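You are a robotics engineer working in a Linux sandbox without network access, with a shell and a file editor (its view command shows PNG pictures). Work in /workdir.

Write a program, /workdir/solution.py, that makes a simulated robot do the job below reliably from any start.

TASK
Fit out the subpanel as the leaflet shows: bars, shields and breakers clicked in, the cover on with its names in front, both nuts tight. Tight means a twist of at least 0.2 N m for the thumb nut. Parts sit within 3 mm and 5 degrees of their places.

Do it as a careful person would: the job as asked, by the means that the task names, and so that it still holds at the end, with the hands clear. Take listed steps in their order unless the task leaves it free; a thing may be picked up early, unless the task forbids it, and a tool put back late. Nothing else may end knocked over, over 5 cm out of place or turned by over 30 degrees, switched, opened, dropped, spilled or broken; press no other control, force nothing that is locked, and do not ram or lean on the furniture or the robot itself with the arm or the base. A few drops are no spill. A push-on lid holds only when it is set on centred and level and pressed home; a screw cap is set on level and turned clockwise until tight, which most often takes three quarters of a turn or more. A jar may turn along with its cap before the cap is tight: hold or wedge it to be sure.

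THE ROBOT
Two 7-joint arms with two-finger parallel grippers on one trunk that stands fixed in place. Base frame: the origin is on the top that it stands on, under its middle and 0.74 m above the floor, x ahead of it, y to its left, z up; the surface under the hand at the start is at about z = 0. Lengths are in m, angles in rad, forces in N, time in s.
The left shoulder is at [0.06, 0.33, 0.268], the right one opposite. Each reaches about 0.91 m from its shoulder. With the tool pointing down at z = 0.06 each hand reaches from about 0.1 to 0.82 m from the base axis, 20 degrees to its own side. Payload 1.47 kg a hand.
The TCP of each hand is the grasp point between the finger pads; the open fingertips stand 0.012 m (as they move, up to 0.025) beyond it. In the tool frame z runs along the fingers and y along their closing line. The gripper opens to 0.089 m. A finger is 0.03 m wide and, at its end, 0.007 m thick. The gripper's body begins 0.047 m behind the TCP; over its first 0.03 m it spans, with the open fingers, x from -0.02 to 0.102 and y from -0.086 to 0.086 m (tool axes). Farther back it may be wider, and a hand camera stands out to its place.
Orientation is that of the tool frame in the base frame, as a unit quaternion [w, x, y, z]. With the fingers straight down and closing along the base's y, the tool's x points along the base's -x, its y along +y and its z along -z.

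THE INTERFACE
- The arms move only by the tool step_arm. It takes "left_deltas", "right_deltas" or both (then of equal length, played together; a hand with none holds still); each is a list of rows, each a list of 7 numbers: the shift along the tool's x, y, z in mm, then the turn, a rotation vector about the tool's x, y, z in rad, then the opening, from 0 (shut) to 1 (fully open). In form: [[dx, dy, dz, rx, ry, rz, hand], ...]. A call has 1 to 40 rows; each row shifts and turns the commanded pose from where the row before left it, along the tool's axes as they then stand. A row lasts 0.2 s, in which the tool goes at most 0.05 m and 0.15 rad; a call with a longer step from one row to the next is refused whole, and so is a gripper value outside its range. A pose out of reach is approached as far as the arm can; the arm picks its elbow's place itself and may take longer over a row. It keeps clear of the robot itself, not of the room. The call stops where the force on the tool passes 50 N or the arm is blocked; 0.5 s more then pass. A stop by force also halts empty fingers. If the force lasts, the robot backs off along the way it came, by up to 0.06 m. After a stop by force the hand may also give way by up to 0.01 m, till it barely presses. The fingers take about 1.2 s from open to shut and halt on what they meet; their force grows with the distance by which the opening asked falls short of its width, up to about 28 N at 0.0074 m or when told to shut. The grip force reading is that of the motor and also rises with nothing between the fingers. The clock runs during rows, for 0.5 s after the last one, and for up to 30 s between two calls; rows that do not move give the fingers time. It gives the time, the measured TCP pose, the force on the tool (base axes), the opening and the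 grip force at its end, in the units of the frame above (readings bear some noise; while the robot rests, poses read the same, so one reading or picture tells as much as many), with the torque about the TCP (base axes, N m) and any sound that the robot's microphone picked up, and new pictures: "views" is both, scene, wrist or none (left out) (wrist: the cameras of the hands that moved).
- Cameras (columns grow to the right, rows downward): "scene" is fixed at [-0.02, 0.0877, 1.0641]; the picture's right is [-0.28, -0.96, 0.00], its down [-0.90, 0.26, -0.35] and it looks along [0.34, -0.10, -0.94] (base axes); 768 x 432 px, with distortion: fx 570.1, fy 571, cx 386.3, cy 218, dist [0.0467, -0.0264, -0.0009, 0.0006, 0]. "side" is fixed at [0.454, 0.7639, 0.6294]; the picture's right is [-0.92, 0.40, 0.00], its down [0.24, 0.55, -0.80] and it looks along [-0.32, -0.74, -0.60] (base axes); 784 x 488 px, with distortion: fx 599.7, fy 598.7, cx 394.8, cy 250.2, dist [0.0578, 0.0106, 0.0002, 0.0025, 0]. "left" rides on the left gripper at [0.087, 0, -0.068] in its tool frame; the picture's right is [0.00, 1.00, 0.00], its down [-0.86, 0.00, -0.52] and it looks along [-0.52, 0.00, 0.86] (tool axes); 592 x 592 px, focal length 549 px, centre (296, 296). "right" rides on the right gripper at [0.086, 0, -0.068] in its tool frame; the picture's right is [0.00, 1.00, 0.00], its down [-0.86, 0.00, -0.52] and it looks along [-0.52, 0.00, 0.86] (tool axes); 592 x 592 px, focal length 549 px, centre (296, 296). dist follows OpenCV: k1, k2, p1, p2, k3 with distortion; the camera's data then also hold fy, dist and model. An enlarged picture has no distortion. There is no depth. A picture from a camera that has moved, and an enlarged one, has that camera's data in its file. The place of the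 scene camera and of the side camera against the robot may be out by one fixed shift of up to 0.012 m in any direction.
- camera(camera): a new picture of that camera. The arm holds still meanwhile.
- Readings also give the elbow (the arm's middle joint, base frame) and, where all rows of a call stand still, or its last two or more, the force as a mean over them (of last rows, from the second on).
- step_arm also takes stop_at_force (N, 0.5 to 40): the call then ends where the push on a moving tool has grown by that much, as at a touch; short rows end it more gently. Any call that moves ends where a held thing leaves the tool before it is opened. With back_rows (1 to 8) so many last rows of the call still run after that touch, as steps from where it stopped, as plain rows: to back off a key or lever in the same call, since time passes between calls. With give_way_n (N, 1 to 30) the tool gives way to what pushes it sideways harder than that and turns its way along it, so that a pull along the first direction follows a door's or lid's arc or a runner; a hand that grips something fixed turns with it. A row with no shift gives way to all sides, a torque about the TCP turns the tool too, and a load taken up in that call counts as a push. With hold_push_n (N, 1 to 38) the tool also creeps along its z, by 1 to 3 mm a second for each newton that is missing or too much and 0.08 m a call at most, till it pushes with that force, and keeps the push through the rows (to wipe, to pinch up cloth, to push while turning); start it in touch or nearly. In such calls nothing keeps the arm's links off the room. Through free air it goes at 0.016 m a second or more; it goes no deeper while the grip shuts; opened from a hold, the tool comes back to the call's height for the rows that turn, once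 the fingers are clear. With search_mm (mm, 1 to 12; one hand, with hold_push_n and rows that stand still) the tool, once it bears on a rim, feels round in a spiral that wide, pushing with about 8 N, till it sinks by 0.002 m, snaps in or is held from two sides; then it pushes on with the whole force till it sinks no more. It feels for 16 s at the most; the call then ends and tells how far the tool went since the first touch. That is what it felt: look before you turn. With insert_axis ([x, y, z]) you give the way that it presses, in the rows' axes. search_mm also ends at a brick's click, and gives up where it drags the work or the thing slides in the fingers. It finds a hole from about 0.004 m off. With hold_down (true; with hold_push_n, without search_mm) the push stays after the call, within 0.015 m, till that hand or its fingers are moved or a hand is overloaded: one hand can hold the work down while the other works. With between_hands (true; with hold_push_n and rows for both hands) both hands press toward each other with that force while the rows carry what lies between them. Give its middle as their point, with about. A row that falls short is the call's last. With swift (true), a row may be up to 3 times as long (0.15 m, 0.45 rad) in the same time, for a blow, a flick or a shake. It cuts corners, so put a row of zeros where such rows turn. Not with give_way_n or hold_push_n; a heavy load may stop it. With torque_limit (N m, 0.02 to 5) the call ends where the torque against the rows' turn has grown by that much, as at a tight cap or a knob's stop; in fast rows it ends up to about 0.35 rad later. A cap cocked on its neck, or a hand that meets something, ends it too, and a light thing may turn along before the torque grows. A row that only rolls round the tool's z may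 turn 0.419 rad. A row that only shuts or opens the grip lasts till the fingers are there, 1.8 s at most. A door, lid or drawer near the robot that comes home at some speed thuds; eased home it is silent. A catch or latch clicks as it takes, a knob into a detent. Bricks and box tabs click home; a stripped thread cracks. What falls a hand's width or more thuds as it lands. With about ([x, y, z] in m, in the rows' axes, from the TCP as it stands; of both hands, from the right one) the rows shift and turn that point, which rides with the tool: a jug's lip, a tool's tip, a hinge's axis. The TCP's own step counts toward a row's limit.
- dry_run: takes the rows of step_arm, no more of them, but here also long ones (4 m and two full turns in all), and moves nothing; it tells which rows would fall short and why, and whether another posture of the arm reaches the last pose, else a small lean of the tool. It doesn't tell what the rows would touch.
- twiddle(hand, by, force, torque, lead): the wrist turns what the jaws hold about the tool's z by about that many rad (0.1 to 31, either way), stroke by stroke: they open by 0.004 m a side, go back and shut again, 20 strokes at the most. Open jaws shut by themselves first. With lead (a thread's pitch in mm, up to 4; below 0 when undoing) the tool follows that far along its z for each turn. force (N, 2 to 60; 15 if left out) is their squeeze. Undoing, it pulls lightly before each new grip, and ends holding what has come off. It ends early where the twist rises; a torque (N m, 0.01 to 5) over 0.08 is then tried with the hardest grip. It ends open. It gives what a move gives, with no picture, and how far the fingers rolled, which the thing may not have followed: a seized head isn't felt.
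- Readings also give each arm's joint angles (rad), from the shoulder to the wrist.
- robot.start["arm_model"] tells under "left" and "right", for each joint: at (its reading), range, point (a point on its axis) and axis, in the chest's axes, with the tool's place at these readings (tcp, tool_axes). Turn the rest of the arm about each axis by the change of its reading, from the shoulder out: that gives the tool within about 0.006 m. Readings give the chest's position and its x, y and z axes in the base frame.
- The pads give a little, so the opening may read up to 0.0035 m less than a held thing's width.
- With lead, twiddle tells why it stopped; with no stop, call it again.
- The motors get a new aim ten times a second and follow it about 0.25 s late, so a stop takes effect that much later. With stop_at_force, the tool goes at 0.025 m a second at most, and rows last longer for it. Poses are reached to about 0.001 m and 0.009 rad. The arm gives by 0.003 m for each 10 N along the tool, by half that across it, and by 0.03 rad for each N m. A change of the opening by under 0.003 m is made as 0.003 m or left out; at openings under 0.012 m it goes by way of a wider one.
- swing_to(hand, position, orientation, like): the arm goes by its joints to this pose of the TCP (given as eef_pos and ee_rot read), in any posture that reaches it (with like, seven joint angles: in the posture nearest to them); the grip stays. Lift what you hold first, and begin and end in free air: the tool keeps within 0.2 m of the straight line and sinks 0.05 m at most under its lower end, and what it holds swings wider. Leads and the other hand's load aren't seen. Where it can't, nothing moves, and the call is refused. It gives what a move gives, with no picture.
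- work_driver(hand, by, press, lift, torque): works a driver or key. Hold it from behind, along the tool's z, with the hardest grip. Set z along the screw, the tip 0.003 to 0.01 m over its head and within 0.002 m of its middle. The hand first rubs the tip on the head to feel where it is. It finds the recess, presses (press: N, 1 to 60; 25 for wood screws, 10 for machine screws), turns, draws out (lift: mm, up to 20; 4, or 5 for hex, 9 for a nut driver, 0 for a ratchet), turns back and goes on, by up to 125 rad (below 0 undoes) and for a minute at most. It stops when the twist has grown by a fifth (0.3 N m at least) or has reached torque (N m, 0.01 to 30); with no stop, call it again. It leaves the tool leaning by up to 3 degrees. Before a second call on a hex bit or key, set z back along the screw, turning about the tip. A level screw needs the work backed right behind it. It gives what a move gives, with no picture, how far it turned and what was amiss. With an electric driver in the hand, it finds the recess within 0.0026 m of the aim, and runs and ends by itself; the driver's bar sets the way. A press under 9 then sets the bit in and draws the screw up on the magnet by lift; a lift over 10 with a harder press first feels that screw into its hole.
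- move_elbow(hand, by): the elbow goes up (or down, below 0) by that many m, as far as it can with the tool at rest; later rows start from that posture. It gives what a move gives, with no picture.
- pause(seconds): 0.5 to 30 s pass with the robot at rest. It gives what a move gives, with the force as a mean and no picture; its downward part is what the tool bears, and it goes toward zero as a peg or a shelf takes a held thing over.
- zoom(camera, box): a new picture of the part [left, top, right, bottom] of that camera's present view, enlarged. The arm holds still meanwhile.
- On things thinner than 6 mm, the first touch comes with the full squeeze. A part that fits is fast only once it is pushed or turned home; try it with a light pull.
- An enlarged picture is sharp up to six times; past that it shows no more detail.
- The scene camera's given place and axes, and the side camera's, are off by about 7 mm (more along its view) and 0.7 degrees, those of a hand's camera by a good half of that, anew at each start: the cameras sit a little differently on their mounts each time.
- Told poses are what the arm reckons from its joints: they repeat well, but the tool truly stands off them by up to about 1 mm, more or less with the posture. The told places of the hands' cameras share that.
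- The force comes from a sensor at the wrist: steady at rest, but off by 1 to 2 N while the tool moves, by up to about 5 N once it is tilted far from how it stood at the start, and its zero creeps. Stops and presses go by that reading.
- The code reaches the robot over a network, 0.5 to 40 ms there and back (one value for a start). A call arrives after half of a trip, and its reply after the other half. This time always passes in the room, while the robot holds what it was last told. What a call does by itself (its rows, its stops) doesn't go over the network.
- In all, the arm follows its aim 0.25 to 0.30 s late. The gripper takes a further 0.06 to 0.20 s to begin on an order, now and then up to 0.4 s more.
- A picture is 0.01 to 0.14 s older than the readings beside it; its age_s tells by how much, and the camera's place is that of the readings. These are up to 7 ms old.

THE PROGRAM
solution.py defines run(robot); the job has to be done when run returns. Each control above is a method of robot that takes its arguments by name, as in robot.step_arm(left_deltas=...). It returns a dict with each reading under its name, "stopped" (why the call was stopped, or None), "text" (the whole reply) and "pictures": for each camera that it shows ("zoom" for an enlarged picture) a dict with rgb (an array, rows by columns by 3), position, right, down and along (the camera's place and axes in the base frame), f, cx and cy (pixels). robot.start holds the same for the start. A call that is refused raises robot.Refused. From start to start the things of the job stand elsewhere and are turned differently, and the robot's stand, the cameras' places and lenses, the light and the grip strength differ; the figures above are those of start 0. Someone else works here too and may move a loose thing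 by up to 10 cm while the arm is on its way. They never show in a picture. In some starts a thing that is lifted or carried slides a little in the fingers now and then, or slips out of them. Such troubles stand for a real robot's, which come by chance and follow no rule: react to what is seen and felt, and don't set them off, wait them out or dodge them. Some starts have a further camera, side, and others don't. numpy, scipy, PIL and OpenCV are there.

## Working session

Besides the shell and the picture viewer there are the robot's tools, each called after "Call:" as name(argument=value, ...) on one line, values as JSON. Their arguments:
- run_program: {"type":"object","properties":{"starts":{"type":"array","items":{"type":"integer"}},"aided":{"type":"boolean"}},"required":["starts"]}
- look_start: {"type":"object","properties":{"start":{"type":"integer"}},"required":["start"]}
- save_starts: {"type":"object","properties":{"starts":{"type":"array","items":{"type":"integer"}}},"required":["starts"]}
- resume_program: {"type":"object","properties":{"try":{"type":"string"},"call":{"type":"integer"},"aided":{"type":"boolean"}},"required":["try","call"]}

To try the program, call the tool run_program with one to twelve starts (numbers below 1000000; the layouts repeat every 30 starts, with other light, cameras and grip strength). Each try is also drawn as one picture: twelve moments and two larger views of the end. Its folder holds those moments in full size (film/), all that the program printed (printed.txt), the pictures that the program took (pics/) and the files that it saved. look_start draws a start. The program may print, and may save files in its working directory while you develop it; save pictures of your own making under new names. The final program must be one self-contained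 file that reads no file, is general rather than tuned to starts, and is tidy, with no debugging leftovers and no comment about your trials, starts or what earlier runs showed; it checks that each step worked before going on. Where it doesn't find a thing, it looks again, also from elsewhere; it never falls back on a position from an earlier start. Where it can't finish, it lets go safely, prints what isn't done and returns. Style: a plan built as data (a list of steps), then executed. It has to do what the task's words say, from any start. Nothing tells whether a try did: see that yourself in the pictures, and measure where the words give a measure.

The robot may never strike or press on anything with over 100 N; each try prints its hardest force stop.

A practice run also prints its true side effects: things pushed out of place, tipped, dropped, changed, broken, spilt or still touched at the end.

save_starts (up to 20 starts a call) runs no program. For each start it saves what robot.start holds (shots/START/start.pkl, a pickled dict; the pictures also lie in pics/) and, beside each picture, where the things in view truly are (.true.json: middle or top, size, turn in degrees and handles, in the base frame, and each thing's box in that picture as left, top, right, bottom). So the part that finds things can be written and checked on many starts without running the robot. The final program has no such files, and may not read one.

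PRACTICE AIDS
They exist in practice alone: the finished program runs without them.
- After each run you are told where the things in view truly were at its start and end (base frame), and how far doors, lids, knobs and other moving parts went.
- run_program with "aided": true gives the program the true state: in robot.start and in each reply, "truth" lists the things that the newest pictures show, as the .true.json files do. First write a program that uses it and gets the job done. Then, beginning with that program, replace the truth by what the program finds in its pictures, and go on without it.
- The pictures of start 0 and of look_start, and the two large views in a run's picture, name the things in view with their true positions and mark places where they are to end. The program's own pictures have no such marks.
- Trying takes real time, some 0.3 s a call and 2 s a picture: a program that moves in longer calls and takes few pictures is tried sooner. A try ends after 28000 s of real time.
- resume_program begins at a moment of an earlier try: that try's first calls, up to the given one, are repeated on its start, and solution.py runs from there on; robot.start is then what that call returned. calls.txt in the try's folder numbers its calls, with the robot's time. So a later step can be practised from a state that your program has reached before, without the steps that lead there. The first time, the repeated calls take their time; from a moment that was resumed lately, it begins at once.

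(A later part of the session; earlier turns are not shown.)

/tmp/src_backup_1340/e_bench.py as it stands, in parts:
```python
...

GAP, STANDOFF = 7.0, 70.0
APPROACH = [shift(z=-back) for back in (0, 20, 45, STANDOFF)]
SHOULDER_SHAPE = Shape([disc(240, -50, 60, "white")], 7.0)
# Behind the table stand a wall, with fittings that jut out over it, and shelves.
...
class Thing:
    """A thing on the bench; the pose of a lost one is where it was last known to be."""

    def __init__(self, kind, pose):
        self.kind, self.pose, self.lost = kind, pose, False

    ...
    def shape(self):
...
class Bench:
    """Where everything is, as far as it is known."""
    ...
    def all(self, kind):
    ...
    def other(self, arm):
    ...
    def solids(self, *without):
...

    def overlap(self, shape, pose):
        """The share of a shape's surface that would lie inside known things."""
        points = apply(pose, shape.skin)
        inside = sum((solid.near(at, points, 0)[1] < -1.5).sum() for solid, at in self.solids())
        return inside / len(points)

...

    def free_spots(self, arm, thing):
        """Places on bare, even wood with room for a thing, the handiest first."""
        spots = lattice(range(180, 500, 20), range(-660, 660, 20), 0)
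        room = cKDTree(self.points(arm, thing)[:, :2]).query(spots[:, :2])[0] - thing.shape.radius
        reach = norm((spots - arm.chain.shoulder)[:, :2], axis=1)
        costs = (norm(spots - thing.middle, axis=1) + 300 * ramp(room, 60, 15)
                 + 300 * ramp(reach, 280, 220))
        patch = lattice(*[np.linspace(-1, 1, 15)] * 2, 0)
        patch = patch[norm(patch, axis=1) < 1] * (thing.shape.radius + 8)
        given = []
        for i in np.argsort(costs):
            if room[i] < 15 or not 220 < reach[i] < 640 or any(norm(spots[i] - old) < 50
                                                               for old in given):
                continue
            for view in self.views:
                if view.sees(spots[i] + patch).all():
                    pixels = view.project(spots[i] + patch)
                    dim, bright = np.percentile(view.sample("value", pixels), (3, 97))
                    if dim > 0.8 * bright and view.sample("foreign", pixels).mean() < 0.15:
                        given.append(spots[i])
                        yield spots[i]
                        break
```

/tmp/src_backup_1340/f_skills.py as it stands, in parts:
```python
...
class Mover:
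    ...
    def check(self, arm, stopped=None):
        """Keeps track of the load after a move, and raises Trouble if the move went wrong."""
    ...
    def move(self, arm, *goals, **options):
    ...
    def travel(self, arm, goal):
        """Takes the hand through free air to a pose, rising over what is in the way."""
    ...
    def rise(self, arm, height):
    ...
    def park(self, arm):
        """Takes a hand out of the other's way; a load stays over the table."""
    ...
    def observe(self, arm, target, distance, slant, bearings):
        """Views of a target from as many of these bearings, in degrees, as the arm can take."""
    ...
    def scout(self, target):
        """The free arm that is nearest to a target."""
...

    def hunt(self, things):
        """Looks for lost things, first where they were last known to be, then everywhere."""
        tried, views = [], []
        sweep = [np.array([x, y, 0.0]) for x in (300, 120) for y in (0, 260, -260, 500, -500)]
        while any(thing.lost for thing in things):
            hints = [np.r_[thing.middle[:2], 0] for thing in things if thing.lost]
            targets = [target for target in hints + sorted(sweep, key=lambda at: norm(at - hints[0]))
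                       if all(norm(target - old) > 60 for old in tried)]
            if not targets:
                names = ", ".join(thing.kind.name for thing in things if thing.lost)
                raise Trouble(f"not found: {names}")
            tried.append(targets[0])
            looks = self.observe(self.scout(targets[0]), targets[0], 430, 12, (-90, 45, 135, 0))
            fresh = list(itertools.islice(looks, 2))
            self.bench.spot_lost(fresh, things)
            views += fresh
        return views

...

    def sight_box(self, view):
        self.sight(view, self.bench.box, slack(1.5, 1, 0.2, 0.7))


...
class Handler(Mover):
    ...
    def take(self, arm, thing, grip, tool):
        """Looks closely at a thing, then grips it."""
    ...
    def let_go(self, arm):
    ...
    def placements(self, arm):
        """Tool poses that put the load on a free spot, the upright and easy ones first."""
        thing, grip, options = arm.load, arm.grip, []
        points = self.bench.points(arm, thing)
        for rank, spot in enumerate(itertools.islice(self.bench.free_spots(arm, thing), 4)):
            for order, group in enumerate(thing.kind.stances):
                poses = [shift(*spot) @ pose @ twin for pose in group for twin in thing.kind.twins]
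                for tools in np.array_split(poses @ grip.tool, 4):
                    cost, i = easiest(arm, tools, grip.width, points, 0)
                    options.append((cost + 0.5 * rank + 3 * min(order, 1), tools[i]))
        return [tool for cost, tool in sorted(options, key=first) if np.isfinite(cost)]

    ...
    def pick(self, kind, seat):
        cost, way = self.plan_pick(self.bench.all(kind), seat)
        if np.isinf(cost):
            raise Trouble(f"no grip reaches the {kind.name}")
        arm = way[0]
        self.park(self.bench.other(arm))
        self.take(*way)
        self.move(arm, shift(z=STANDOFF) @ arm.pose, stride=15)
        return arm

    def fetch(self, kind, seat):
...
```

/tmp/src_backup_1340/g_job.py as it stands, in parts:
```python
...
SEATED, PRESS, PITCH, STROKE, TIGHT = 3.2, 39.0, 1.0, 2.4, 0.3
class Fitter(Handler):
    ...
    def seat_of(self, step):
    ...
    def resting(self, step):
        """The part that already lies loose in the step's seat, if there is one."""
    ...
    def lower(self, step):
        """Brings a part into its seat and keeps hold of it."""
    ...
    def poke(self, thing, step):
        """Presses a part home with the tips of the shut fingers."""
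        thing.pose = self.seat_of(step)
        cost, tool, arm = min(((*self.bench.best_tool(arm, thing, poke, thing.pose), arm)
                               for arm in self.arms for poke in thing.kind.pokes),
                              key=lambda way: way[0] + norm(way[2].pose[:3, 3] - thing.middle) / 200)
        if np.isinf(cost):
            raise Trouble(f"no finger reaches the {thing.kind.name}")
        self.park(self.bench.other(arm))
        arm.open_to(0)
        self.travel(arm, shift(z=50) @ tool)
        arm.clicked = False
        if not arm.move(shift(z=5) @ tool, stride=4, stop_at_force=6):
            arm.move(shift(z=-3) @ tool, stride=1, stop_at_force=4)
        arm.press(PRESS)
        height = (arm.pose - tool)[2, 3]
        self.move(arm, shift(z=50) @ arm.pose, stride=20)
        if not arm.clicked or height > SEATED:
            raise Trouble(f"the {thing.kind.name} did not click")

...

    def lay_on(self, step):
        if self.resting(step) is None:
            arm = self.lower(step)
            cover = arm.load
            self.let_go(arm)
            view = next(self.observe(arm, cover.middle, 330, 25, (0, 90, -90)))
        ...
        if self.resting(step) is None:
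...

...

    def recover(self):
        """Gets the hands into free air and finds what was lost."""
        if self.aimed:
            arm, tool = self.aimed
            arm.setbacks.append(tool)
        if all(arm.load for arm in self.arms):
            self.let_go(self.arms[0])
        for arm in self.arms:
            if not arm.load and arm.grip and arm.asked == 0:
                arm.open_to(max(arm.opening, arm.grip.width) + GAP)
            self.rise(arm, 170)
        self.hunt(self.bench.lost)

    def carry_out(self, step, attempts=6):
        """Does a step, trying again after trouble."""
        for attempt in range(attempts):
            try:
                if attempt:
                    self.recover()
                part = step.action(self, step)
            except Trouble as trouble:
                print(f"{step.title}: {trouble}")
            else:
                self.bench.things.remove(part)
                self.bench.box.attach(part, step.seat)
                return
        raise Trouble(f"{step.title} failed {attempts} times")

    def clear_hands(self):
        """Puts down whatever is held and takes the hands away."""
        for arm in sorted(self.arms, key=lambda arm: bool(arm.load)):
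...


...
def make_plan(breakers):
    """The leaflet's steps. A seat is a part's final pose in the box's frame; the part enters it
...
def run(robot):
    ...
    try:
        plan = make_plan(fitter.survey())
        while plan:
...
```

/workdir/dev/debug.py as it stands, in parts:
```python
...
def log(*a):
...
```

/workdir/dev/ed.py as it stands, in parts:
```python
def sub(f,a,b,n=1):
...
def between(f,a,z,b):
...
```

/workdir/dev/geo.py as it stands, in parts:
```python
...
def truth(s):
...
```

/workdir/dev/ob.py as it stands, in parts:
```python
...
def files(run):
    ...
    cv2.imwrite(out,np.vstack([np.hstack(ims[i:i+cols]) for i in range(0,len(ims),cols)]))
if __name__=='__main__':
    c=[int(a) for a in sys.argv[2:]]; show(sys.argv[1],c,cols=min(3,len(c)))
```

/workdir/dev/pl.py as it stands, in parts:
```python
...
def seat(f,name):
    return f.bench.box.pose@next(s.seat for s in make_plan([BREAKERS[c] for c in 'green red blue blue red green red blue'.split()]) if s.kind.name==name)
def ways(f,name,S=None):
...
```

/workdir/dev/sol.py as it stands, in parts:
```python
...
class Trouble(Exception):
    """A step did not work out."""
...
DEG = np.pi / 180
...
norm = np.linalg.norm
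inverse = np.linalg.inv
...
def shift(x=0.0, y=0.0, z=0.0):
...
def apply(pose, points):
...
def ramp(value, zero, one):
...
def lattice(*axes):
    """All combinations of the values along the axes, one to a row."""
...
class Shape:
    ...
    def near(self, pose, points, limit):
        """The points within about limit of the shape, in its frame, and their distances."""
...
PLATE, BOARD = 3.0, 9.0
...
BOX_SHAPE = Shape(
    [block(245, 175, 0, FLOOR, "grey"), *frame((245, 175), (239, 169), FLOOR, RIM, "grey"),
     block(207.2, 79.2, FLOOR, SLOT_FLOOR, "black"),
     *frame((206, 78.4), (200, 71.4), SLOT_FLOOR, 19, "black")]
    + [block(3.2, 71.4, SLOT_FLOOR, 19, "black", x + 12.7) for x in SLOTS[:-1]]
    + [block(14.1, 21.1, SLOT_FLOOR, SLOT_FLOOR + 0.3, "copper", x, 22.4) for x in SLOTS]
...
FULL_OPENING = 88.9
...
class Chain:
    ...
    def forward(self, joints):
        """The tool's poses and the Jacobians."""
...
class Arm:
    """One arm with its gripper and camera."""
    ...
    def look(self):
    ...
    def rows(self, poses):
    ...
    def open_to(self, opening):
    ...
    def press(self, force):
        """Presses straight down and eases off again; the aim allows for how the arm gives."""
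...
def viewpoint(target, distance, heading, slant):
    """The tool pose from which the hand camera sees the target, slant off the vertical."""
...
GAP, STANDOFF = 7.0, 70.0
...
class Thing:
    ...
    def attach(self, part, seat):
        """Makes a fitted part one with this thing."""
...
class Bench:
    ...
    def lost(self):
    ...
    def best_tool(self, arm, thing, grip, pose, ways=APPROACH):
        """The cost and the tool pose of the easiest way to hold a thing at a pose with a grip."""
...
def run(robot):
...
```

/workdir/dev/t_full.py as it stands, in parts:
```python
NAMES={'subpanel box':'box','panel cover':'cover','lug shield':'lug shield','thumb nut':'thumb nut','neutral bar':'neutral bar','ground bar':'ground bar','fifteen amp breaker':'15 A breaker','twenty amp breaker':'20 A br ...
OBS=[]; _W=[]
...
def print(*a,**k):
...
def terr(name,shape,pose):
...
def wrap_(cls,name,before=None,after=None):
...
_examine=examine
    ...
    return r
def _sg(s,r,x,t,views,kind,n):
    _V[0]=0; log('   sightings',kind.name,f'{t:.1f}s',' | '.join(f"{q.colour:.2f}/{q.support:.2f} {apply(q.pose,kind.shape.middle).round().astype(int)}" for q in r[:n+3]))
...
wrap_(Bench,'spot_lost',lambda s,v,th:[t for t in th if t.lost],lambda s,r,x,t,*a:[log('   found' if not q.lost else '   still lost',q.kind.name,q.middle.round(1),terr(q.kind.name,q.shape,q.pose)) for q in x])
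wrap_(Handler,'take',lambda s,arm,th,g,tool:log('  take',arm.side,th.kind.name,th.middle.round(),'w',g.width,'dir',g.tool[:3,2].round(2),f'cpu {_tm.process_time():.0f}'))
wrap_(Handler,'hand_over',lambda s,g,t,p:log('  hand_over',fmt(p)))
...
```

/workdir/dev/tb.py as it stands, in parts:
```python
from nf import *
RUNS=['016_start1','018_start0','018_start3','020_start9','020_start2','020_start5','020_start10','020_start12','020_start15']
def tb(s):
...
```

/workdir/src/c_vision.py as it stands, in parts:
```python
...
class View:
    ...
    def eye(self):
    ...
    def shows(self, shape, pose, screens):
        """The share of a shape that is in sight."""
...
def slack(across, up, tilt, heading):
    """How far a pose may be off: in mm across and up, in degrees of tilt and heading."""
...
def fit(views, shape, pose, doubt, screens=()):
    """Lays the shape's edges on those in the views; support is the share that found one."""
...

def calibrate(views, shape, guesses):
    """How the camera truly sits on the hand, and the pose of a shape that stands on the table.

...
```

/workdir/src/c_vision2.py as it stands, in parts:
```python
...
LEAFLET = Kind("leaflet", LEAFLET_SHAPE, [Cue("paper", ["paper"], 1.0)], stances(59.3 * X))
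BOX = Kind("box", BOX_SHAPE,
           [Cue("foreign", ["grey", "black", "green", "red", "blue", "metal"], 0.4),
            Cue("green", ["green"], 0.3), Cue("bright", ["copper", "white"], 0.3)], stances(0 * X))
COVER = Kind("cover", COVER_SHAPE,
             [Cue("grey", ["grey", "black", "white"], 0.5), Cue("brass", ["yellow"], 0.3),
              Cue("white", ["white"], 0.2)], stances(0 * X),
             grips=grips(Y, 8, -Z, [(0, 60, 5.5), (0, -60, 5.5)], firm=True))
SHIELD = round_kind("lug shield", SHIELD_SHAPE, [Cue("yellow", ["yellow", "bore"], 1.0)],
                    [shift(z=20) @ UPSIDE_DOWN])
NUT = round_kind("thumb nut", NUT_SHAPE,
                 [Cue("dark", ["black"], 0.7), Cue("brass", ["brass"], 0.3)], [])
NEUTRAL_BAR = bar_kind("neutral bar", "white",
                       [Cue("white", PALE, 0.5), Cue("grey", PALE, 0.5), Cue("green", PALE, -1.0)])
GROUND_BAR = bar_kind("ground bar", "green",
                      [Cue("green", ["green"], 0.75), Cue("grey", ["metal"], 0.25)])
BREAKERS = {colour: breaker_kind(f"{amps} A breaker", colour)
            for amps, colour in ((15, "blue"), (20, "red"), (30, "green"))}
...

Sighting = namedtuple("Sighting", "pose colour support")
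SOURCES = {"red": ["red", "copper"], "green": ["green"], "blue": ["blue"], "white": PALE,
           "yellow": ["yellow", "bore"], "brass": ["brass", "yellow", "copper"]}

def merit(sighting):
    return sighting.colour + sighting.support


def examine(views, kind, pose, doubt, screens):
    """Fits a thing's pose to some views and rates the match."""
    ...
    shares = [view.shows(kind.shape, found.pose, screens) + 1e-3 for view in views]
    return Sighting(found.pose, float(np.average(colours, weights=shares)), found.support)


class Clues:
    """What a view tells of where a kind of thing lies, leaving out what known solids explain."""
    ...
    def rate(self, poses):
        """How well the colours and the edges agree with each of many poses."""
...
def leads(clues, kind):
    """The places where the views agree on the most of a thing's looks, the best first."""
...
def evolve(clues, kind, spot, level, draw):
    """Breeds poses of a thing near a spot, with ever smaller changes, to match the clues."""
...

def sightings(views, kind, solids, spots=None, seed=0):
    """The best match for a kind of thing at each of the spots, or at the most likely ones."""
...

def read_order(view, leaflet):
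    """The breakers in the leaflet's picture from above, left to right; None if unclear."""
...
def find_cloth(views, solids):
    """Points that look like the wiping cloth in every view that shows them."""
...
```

```bash
cd /workdir/dev; grep -A8 "take.*cover" ../runs/020_start2/log.txt | sed 's/ q\[[^]]*\]//' | cut -c1-200 | tail -4; f=../runs/020_start10/log.txt; n=$(grep -n "!! neutral" $f | head -1 | cut -d: -f1); sed -n "$((n-8)),$((n+10))p" $f | sed 's/ q\[[^]]*\]//; s/ M\[[^]]*\]//' | cut -c1-160; echo; for k in box "thumb nut" "lug shield" "neutral bar" "ground bar" "A breaker" cover; do echo -n "$k: "; cat ../runs/0{18,20}_start*/log.txt | grep "fit .*$k" | grep -oE "[-0-9.]+/[0-9.]+ ERR" | sed 's/ ERR//' | sort -t/ -k2 -n | head -12 | tr '\n' ' '; echo; done
```

```text
  #330 step_ l t699.5 p[402.  423.4 100.9] F[0.0, 0.1, -0.9] M[0.0, -0.01, -0.01] o15.2/0.1  
  #331 step_ l t702.4 p[403.4 423.7  54.5] F[-0.2, 0.3, -0.9] M[-0.04, -0.04, -0.01] o15.2/0.0 {'stop_at_force': 8} 
  #332 step_ l t703.5 p[403.2 423.8  54.5] F[-0.7, 0.2, 0.1] M[-0.23, -0.1, -0.1] o8.0/28.4  
  #333 step_ l t705.1 p[403.2 423.6 125.1] F[0.3, 0.0, -3.9] M[0.01, -0.15, 0.0] o8.0/27.8  
  #43 camera {'camera': 'left'} 
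   fit neutral bar [-0.15  0.34 -0.28] [-0.    0.2   0.06] 0.75/0.83 ERR [ 1.5  0.8 -0.7] tilt 90/90
  #44 step_ l t110.4 p[231.9 262.7  76.7] F[-0.1, -0.6, 0.3] o76.7/0.1  
  #45 step_ l t113.4 p[220.3 259.7  31.8] F[-0.1, -0.5, 0.4] o76.7/0.1 {'stop_at_force': 8} 
  #46 step_ l t115.4 p[220.2 259.6  32.7] F[-0.1, -0.4, 0.7] o69.9/27.6  
  #47 step_ l t117.0 p[221.3 259.7 102.4] F[0.1, -0.3, -0.1] o69.9/27.3  
  hand_over [282.5 193.6 169.4] r[ 21.8  -6.9 -34.6]
  #48 swing l t119.6 p[223.5 248.6 115.4] F[0.4, -0.7, 0.1] o45.2/0.6 {'hand': 'left'} {'stopped': 'stopped (left hand): the held thing left the tool', 'stopped
!! neutral bar in the white socket: the neutral bar is not in the fingers
  #49 step_ l t121.2 p[223.4 248.7 114.7] F[0.2, -0.4, -0.1] o76.7/0.1  
  #50 step_ l t122.4 p[223.  249.4 170.8] F[0.1, -0.5, -0.2] o76.7/0.0  
  #51 step_ l t123.6 p[222.9 248.9 170.7] F[0.1, -0.2, -0.1] o88.9/0.1  
  #52 swing l t124.9 p[214.7 225.9 327.8] F[-0.2, -0.4, -0.6] o88.9/0.0 {'hand': 'left'} 
  #53 camera {'camera': 'left'} 
  #54 swing l t128.7 p[255.2 263.2 327.9] F[0.4, -0.3, 0.1] o88.9/0.1 {'hand': 'left'} 
  #55 camera {'camera': 'left'} 
   sightings neutral bar 3.1s 0.89/0.82 [249 269  14] | 0.89/0.81 [249 269  14] | 0.89/0.81 [249 269  14] | 0.89/0.81 [249 269  14]
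   found neutral bar [249.  268.9  14. ] ERR [ 2.  -0.1 -1. ] tilt 90/90
  #56 swing l t141.7 p[169.6 700.  229.9] F[0.2, -0.1, 0.1] o88.9/0.1 {'hand': 'left'} 

box: 0.55/0.56 0.70/0.60 0.63/0.62 0.69/0.63 0.85/0.64 0.55/0.65 0.59/0.65 0.79/0.65 0.76/0.66 0.82/0.66 0.51/0.67 0.71/0.67 
thumb nut: 0.52/0.53 0.37/0.54 0.37/0.54 0.54/0.57 0.72/0.57 0.68/0.58 0.52/0.59 0.57/0.59 0.38/0.60 0.38/0.60 0.50/0.60 0.51/0.60 
lug shield: 0.84/0.70 0.84/0.70 0.92/0.70 0.64/0.71 0.95/0.71 0.95/0.71 0.97/0.72 0.96/0.73 0.97/0.73 0.97/0.73 0.92/0.74 0.96/0.74 
neutral bar: -0.08/0.50 0.65/0.52 0.18/0.54 -0.05/0.56 -0.06/0.56 -0.06/0.56 0.06/0.57 0.15/0.57 0.53/0.58 0.17/0.59 0.09/0.60 0.10/0.60 
ground bar: -0.04/0.14 0.75/0.53 0.23/0.56 0.33/0.56 0.25/0.57 0.54/0.59 0.36/0.60 0.36/0.60 0.25/0.61 0.27/0.61 0.27/0.61 0.26/0.62 
A breaker: 0.61/0.50 0.05/0.51 0.02/0.52 0.02/0.52 0.61/0.52 0.02/0.54 0.64/0.57 0.83/0.57 0.84/0.58 0.07/0.59 0.84/0.59 0.85/0.59 
cover: 0.69/0.57 0.34/0.83 0.31/0.87 0.54/0.87 0.56/0.88 0.29/0.90 0.60/0.90 0.62/0.90 0.83/0.90 0.29/0.91 0.62/0.91 0.84/0.91 
```

```bash
cd /workdir/dev; python3 - <<'E'
from ed import *
# --- finder output
sub('src/c_vision2.py','''Sighting = namedtuple("Sighting", "pose colour support")
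''','''Match = namedtuple("Match", "pose colour support")
Sighting = namedtuple("Sighting", "certainty pose")
''')
sub('src/c_vision2.py','''def merit(sighting):
    return sighting.colour + sighting.support''','''def merit(match):
    return match.colour + match.support''')
sub('src/c_vision2.py','    return Sighting(found.pose, float(np.average','    return Match(found.pose, float(np.average')
between('src/c_vision2.py','def sightings(','def read_order','''def sightings(views, kind, solids, spot=None):
    """The best match for a kind of thing at a spot, or at each of the most likely ones."""
    clues, draw = [Clues(view, kind, solids) for view in views], np.random.default_rng(0)
    for lead in itertools.islice(leads(clues, kind), 4) if spot is None else [spot]:
        level, tilted = (
            max((examine(views, kind, pose, slack(1.5, 2, tilt, 60 / kind.shape.radius), solids)
                 for pose in evolve(clues, kind, lead, tilt < 0.3, draw)), key=merit)
            for tilt in (0.2, 0.3 + 70 / kind.shape.radius))
        pose, colour, support = tilted if merit(tilted) > merit(level) + 0.12 else level
        unexplained = np.mean([clue.rate(pose[None]) for clue in clues])
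        points = apply(pose, kind.shape.skin)
        buried = sum((shape.near(at, points, 0)[1] < -2).sum() for shape, at in solids)
        yield Sighting(np.cbrt(np.clip([colour, support, unexplained], 0, 1).prod())
                       * ramp(buried / len(points), 0.4, 0.03), pose)


''')
# --- bench
between('src/e_bench.py','    def overlap(self','    def free_spots','''    def sighting(self, views, kind, spot=None):
        """The best match in some views for a thing of this kind that is not a known one."""
        best = Sighting(0.0, None)
        for seen in sightings(views, kind, self.solids() + [(self.posts, np.eye(4))], spot):
            best = max(best, seen, key=first)
            if best.certainty > SURE:
                break
        return best

    def verify(self, views):
        """Counts things as lost that are missing from the views."""
        for thing in self.things:
            screens = self.solids(thing)
            if (not thing.lost and thing.kind is not LEAFLET
                    and all(arm.load is not thing for arm in self.arms)
                    and min(view.shows(thing.shape, thing.pose, screens) for view in views) > 0.6):
                match = examine(views, thing.kind, thing.pose, slack(1, 1, 0.2, 1), screens)
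                thing.lost = match.support < 0.6 or match.colour < 0.35

''')
sub('src/e_bench.py','GAP, STANDOFF = 7.0, 70.0\n','GAP, STANDOFF = 7.0, 70.0\nPOSSIBLE, LIKELY, SURE = 0.35, 0.58, 0.75\n')
# --- mover
between('src/f_skills.py','    def hunt(self','    def sight_box','''    def scan(self, spot):
        """Pairs of views, first of a spot and then of all the bench from there outward."""
        sweep = lattice((300, 130, 470), (0, 250, -250, 500, -500), 0)
        for target in [spot * (1, 1, 0), *sorted(sweep, key=lambda at: norm(at - spot))]:
            looks = self.observe(self.scout(target), target, 430, 12, (-90, 45, 135, 0, 90))
            views = list(itertools.islice(looks, 2))
            if views:
                yield views

    def locate(self, views, thing):
        """Looks for a lost thing in some views, and from close by where they leave a doubt."""
        certainty, pose = self.bench.sighting(views, thing.kind)
        if certainty < POSSIBLE:
            return
        flat = (np.abs(pose[2, :3]).max() > np.cos(3 * DEG)
                and apply(pose, thing.shape.skin)[:, 2].min() < BOARD + 3)
        if certainty < SURE or not (flat or thing.kind is COVER):
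            middle, distance = apply(pose, thing.shape.middle), 220 + thing.shape.radius
            looks = self.observe(self.scout(middle), middle, distance, 20, (-120, 0, 120, 60, -60))
            close = list(itertools.islice(looks, 3))
            certainty, pose = self.bench.sighting((close + views)[:3], thing.kind, middle)
        if certainty > LIKELY:
            thing.pose, thing.lost = pose, False

    def hunt(self, spot):
        """Checks the things round a spot and finds the lost ones; gives the last views."""
        for views in self.scan(spot):
            self.bench.verify(views)
            for thing in self.bench.lost:
                self.locate(views, thing)
            if not self.bench.lost:
                return views
        raise Trouble("not found: " + ", ".join(thing.kind.name for thing in self.bench.lost))

    def survey(self):
        """Finds all things, calibrates the hand cameras on the box and reads the leaflet."""
        bench = self.bench = Bench(self.arms)
        for arm in self.arms:
            x, _, z = arm.pose[:3, 3]
            arm.move(shift(min(0, 380 - x), 0, max(0, 300 - z)) @ arm.pose)
        box = self.find_box()
        order = self.read_leaflet()
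        sides = [COVER, GROUND_BAR, NEUTRAL_BAR], order + 2 * [SHIELD, NUT]
        for arm, kinds in zip(self.arms, sides):
            self.calibrate(arm)
            spot = np.array([290, box.pose[1, 3] + arm.sign * 290, 0])
            bench.things += [Thing(kind, shift(*spot), lost=True) for kind in kinds]
            bench.views += self.hunt(spot)
        spot = 480, box.pose[1, 3] - 330, 0
        bench.views += self.observe(self.arms[1], spot, 430, 20, (-90, 90))
        bench.fixtures = np.vstack([bench.fixtures, find_cloth(bench.views, bench.solids())])
        return order

    def find_box(self):
        box = Thing(BOX, shift(310, 20), lost=True)
        self.bench.things.append(box)
        for view in itertools.chain.from_iterable(self.scan(box.middle)):
            certainty, pose = self.bench.sighting([view], BOX)
            if certainty > LIKELY:
                box.pose, box.lost = pose, False
                return box
        raise Trouble("the box is not to be seen")

    def calibrate(self, arm):
        """Measures on the box how a camera sits on its hand."""
        box = self.bench.box
        views = list(self.observe(arm, box.middle - 15 * Z, 300, 25, (-135, -45, 45, 135)))
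        if len(views) < 3:
            raise Trouble(f"the {arm.side} hand cannot look round the box")
        guesses = [next(sightings([view], BOX, [], box.middle)).pose for view in views]
        mount, pose = fit_mount(views, BOX_SHAPE, guesses)
        if fit(views, BOX_SHAPE, pose, slack(0.3, 0.3, 0.1, 0.1)).support < 0.55:
            raise Trouble(f"the views of the {arm.side} camera do not agree")
        arm.mount, box.pose = mount, pose
        self.bench.views += views

    def read_leaflet(self):
        """Finds the leaflet behind the box and reads the order of the breakers from it."""
        arm, middle = self.arms[0], self.bench.box.pose[1, 3]
        self.park(self.bench.other(arm))
        for aside in (-40, -120, 40, -240, 160):
            self.travel(arm, viewpoint((540, middle + aside, 100), 480, 0, 40 * DEG))
            view = arm.look()
            certainty, pose = self.bench.sighting([view], LEAFLET)
            order = certainty > POSSIBLE and read_order(view, pose)
            if order:
                self.bench.things.append(Thing(LEAFLET, pose))
                return order
        raise Trouble("the leaflet could not be read")

    def sight(self, view, thing, doubt):
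        """Checks that a thing is where it should be, and notes its pose exactly."""
        screens = self.bench.solids(thing)
        matches = [examine([view], thing.kind, thing.pose @ flip, doubt, screens)
                   for flip in [np.eye(4), *thing.kind.lookalikes]]
        best = rival = max(matches, key=lambda match: merit(match) + 0.03 * (match is matches[0]))
        if 0.45 < best.support < 0.65:
            pose = next(sightings([view], thing.kind, screens, thing.middle)).pose
            rival = examine([view], thing.kind, pose, doubt, screens)
        if best.support < 0.45 or merit(rival) > merit(best) + 0.2:
            thing.lost = all(arm.load is not thing for arm in self.arms)
            raise Trouble(f"the {thing.kind.name} is not where it was")
        thing.pose = best.pose

''')
sub('src/c_vision.py','def calibrate(views','def fit_mount(views')
sub('src/e_bench.py','''    def __init__(self, kind, pose):
        self.kind, self.pose, self.lost = kind, pose, False''','''    def __init__(self, kind, pose, lost=False):
        self.kind, self.pose, self.lost = kind, pose, lost''')
sub('src/f_skills.py','''            for order, group in enumerate(thing.kind.stances):
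                poses = [shift(*spot) @ pose @ twin for pose in group for twin in thing.kind.twins]
''','''            for order, stance in enumerate(thing.kind.stances):
                centred = stance @ shift(*-thing.shape.middle)
                rest = shift(z=-apply(centred, thing.shape.skin)[:, 2].min()) @ centred
                poses = [shift(*spot) @ heading @ rest @ twin
                         for heading in twins(24) for twin in thing.kind.twins]
''')
E
./build.sh full
cat > tf.py <<'E'
from ob import *
RUNS=['016_start1','018_start0','018_start3','020_start9','020_start2','020_start5','020_start10','020_start12','020_start15']
NAMES={'subpanel box':'box','panel cover':'cover','lug shield':'lug shield','thumb nut':'thumb nut','neutral bar':'neutral bar','ground bar':'ground bar','fifteen amp breaker':'15 A breaker','twenty amp breaker':'20 A breaker','thirty amp breaker':'30 A breaker'}
def err(s,kind,pose):
    T=[t for t in geo.truth(s%30) if NAMES.get(t['name'])==kind.name]; c=apply(pose,kind.shape.middle)
    t=min(T,key=lambda t:norm(np.array(t['centre'])*1000-c)); return norm(c-np.array(t['centre'])*1000), abs(t['tilt']-np.arccos(np.clip(pose[2,2],-1,1))/DEG)
class FA:
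    load=None
    def __init__(s,y): s.chain=type('c',(),dict(shoulder=np.array([60,y,268.])))
names=lambda v:[t.kind.name+'?'*t.lost for t in v.things]
def test(run):
    s=int(run.split('start')[1]); d,F=files(run); V=load(run,[c for c in sorted(F) if c<52]); t0=time.time()
    B=Bench([FA(330),FA(-330)]); out=run+' '
    lv=[v for v in V.values() if 'leaflet?' in names(v)][-1]
    for side in ('left','right'):
        cal=[v for v in V.values() if v.o['side']==side and 'leaflet' in names(v) and not any(t.lost for t in v.things) and len(v.things)<=5][-4:]
        G=[next(sightings([v],BOX,[],v.things[0].middle)) for v in cal]
        mount,box=fit_mount(cal,BOX_SHAPE,[g.pose for g in G])
        out+=f"\n  cal {' '.join(f'{g.certainty:.2f}' for g in G)} joint {examine(cal,BOX,box,slack(.2,.2,.05,.05),[]).support:.2f} "
        if side=='left':
            B.things.append(Thing(BOX,box)); q=B.sighting([lv],LEAFLET); o=read_order(lv,q.pose); B.things.append(Thing(LEAFLET,q.pose))
            out+=f"leaflet {q.certainty:.2f} {o and ''.join(k.name[0] for k in o)}|"
        vs=[v for v in V.values() if v.o['side']==side and ('cover?' in names(v) or 'thumb nut?' in names(v))][:2]
        for v in vs: v.pose=v.told@mount
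        for kind in [COVER,GROUND_BAR,NEUTRAL_BAR] if side=='left' else [BREAKERS[c] for c in 'green red blue blue red green red blue'.split()]+2*[SHIELD,NUT]:
            q=B.sighting(vs,kind); e,tl=err(s,kind,q.pose); B.things.append(Thing(kind,q.pose))
            out+=f" {kind.name[:2]} {q.certainty:.2f}".replace('0.','.')+(f" BAD{e:.0f},{tl:.0f}" if e>4 or (tl>8 and not (kind is NUT and tl>172)) else '')
    print(out,f'{time.time()-t0:.0f}s',flush=True)
if __name__=='__main__':
    from multiprocessing import Pool
    cv2.setNumThreads(1)
    with Pool(2) as p: p.map(test,sys.argv[1:] or RUNS,1)
E
export OMP_NUM_THREADS=1 OPENBLAS_NUM_THREADS=1; timeout 570 python3 tf.py
```

```text
018_start0 
  cal 0.88 0.88 0.89 0.89 joint 0.81 leaflet 0.82 32112321| co .95 gr .70 ne .86
  cal 0.88 0.89 0.89 0.88 joint 0.81  30 .80 20 .92 15 .90 15 .85 20 .83 30 .75 20 .81 15 .86 lu .92 th .83 lu .90 th .83 54s
016_start1 
  cal 0.88 0.91 0.89 0.89 joint 0.83 leaflet 0.83 32112321| co .95 gr .69 ne .89
  cal 0.87 0.90 0.90 0.89 joint 0.73  30 .74 20 .82 15 .89 15 .82 20 .82 30 .67 20 .81 15 .68 lu .83 th .78 lu .81 th .77 BAD3,17 75s
018_start3 
  cal 0.90 0.87 0.88 0.88 joint 0.79 leaflet 0.82 32112321| co .94 gr .63 ne .80
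  cal 0.89 0.90 0.86 0.88 joint 0.78  30 .72 20 .82 15 .79 15 .75 20 .76 30 .66 20 .75 15 .77 lu .86 th .76 lu .88 th .73 73s
020_start9 
  cal 0.90 0.90 0.89 0.88 joint 0.82 leaflet 0.83 32112321| co .93 gr .73 ne .85
  cal 0.88 0.88 0.89 0.88 joint 0.81  30 .80 20 .89 15 .90 15 .90 20 .80 30 .80 20 .75 15 .87 lu .91 th .84 lu .90 th .85 58s
020_start2 
  cal 0.87 0.88 0.89 0.92 joint 0.80 leaflet 0.80 32112321| co .95 gr .90 BAD2,20 ne .87
  cal 0.88 0.91 0.88 0.86 joint 0.77  30 .81 20 .93 15 .88 15 .90 20 .81 30 .83 20 .81 15 .87 lu .91 th .84 lu .89 th .83 41s
020_start5 
  cal 0.92 0.89 0.90 0.89 joint 0.82 leaflet 0.83 32112321| co .95 gr .85 ne .83
  cal 0.87 0.87 0.87 0.87 joint 0.74  30 .83 20 .80 15 .87 15 .88 20 .81 30 .68 20 .83 15 .79 lu .86 th .75 lu .84 th .75 45s
020_start10 
  cal 0.86 0.88 0.89 0.87 joint 0.78 leaflet 0.75 32112321| co .95 gr .84 ne .85
  cal 0.85 0.86 0.88 0.86 joint 0.74  30 .84 20 .87 15 .86 15 .83 20 .76 30 .69 20 .74 15 .80 lu .86 th .81 lu .88 th .76 46s
020_start12 
  cal 0.87 0.85 0.87 0.87 joint 0.74 leaflet 0.72 None| co .93 gr .72 ne .86
  cal 0.84 0.84 0.84 0.83 joint 0.68  30 .71 20 .86 15 .88 15 .87 20 .79 30 .65 20 .78 15 .74 lu .86 th .77 lu .87 th .76 55s
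020_start15 
  cal 0.87 0.87 0.88 0.87 joint 0.71 leaflet 0.82 32112321| co .91 gr .63 ne .84 BAD2,14
  cal 0.89 0.88 0.89 0.87 joint 0.79  30 .86 20 .92 15 .92 15 .86 20 .81 30 .84 20 .79 15 .87 lu .89 th .80 lu .89 th .82 41s
```

```bash
cd /workdir/dev; python3 - <<'E'
import geo
print([t for t in geo.truth(2) if 'ground' in t['name']])
from ed import *
sub('src/f_skills.py','''            certainty, pose = self.bench.sighting([view], LEAFLET)
            order = certainty > POSSIBLE and read_order(view, pose)
            if order:
                self.bench.things.append(Thing(LEAFLET, pose))
                return order
''','''            for certainty, pose in sightings([view], LEAFLET, self.bench.solids()):
                order = read_order(view, pose)
                if order and certainty > LIKELY:
                    self.bench.things.append(Thing(LEAFLET, pose))
                    return order
''')
sub('src/c_vision2.py','np.clip([colour, support, unexplained], 0, 1)','np.clip([colour, support, unexplained / 0.8], 0, 1)')
sub('src/f_skills.py','''        self.move(arm, shift(z=STANDOFF) @ arm.pose, stride=15)
        return arm
''','''        if arm.move(shift(z=10) @ arm.pose, stride=2, stop_at_force=9):
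            self.check(arm)
            self.let_go(arm)
            raise Trouble(f"the {kind.name} is stuck")
        self.rise(arm, arm.pose[2, 3] + STANDOFF - 10)
        return arm
''')
between('src/g_job.py','''        height = (arm.pose - tool)[2, 3]''','    def lay_on','''        self.rise(arm, arm.pose[2, 3] + STANDOFF)
        return arm

    def holds(self, thing):
        """Tries with a light pull whether a part is fast; one that is not stays in the hand."""
        cost, tool, arm, grip = min(((*self.bench.best_tool(arm, thing, grip, thing.pose), arm, grip)
                                     for arm in self.arms for grip in thing.kind.grips),
                                    key=lambda way: way[0] + way[3].penalty)
        if np.isinf(cost):
            raise Trouble(f"no grip reaches the {thing.kind.name}")
        self.park(self.bench.other(arm))
        self.take(arm, thing, grip, tool)
        held_back = arm.move(shift(z=4) @ arm.pose, stride=0.2, stop_at_force=3.5)
        self.check(arm)
        if held_back:
            self.let_go(arm)
        return bool(held_back)

    def click_in(self, step):
        thing, arm = self.resting(step), None
        if thing is None:
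            arm = self.lower(step)
            thing = arm.load
            arm.press(PRESS if arm.grip.firm else 12)
            thing.pose = self.seat_of(step)
            self.let_go(arm)
        if arm is None or not arm.clicked:
            arm = self.poke(thing, step)
        self.sight(arm.look(), thing, slack(1, 1, 1, 1))
        if self.resting(step) is None or not (arm.clicked or self.holds(thing)):
            raise Trouble(f"the {thing.kind.name} did not click in")
        return thing

''')
between('src/g_job.py','    def recover(self)','    def clear_hands','''    def recover(self):
        """Gets the hands into free air, looks at where the trouble was and finds what is lost."""
        if all(arm.load for arm in self.arms):
            self.let_go(self.arms[0])
        for arm in self.arms:
            if not arm.load and arm.grip and arm.asked == 0:
                arm.open_to(arm.opening + GAP)
            self.rise(arm, 170)
        if self.aimed:
            arm, tool = self.aimed
            arm.setbacks.append(tool)
            self.hunt(self.bench.lost[0].middle if self.bench.lost else tool[:3, 3])

    def attempt(self, title, action, attempts=8):
        """Does something, trying again after trouble."""
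        for attempt in range(attempts):
            try:
                if attempt:
                    self.recover()
                return action()
            except Trouble as trouble:
                print(f"{title}: {trouble}")
        raise Trouble(f"{title} failed {attempts} times")

    def carry_out(self, step):
        part = self.attempt(step.title, lambda: step.action(self, step))
        self.bench.things.remove(part)
        self.bench.box.attach(part, step.seat)

''')
sub('src/g_job.py','make_plan(fitter.survey())','make_plan(fitter.attempt("survey", fitter.survey, 3))')
# --- harness
between('dev/t_full.py','def _sg(',"wrap_(Handler,'take'",'''_sightings=sightings
def sightings(views,kind,solids,spot=None):
    g=_sightings(views,kind,solids,spot)
    while True:
        _V[0]+=1; q=next(g,None)
        if q: m=_examine(views,kind,q.pose,slack(.1,.1,.1,.1),solids)
        _V[0]-=1
        if q is None: return
        log('   seen',kind.name,[v.call for v in views],f'{q.certainty:.2f} {m.colour:.2f}/{m.support:.2f}',apply(q.pose,kind.shape.middle).round().astype(int),terr(kind.name,kind.shape,q.pose))
        yield q
wrap_(Mover,'locate',after=lambda s,r,x,t,v,q:log('   found' if not q.lost else '   still lost',q.kind.name,q.middle.round(1),terr(q.kind.name,q.shape,q.pose)))
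wrap_(Bench,'verify',lambda s,v:[t for t in s.things if not t.lost],lambda s,r,x,t,v:[log('   missing',q.kind.name) for q in x if q.lost])
''')
open('/workdir/dev/inject.py','w').write('''
DROP=%s
_rng=np.random.default_rng(); _clock=[None]
def _due(arm,dt):
    """share of this move after which to drop, or None"""
    if not arm.load or all(a.load for a in _W[0].arms) or arm.asked: return None
    if _clock[0] is None: return None
    _clock[0]-=dt
    if _clock[0]>0: return None
    share=1+_clock[0]/dt; _clock[0]=None; return share
def _drop(arm):
    w=min(1,(arm.opening+6)/FULL_OPENING); v=_rng.normal(size=3)*(2,2,0)*(arm.pose[2,3]>110)
    log('  DROP',arm.load.kind.name,apply(arm.pose@inverse(arm.grip.tool),arm.load.shape.middle).round())
    _play(arm,[[*v,0,0,0,w]]*3); _play(arm,[[0,0,0,0,0,0,0]]*2)
    return 'injected drop'
_play=Arm.play
def play(self,rows,**o):
    if 'hold_push_n' in o or len(rows)<2: return _play(self,rows,**o)
    share=_due(self,0.2*len(rows)*(0.3 if 'stop_at_force' in o else 1))
    if share is None: return _play(self,rows,**o)
    return _play(self,rows[:int(share*len(rows))+1],**o) or _drop(self)
Arm.play=play
_swing=Arm.swing_to
def swing_to(self,goal,joints):
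    share=_due(self,3)
    if share is None: return _swing(self,goal,joints)
    q=self.joints+share*(joints-self.joints); _swing(self,self.chain.forward(q[None])[0][0],q)
    return _drop(self)
Arm.swing_to=swing_to
wrap_(Fitter,'carry_out',lambda s,step:_clock.__setitem__(0,_rng.uniform(0.3,6.5) if _rng.random()<DROP else None))
''')
E
cat > drop.sh <<'E'
#!/bin/bash
cd /workdir/dev; (cat t_full.py; sed "s/DROP=%s/DROP=$1/" inject.py) > t_drop.py; ./build.sh drop
E
cat > lg.sh <<'E'
#!/bin/bash
# events of a run
for d in /workdir/runs/$1*; do echo "##### $d"; sed -n '/^survey/,$p' $d/log.txt | grep -E "${2:-DROP|!!|seen|lost|missing|Error|  File}" | sed 's/ the commanded.*//; s/the force on the tool changed by as much as was asked/touch/; s/  */ /g; s/breaker/br/g' | cut -c1-${3:-150}; done
E
chmod +x drop.sh lg.sh; ./drop.sh 0.8
```

```text
[{'name': 'ground bar', 'centre': [0.192, 0.446, 0.015], 'size': [0.07, 0.011, 0.021], 'yaw': 83.0, 'tilt': 90, 'foot_top_z': [0.009, 0.02]}]
```

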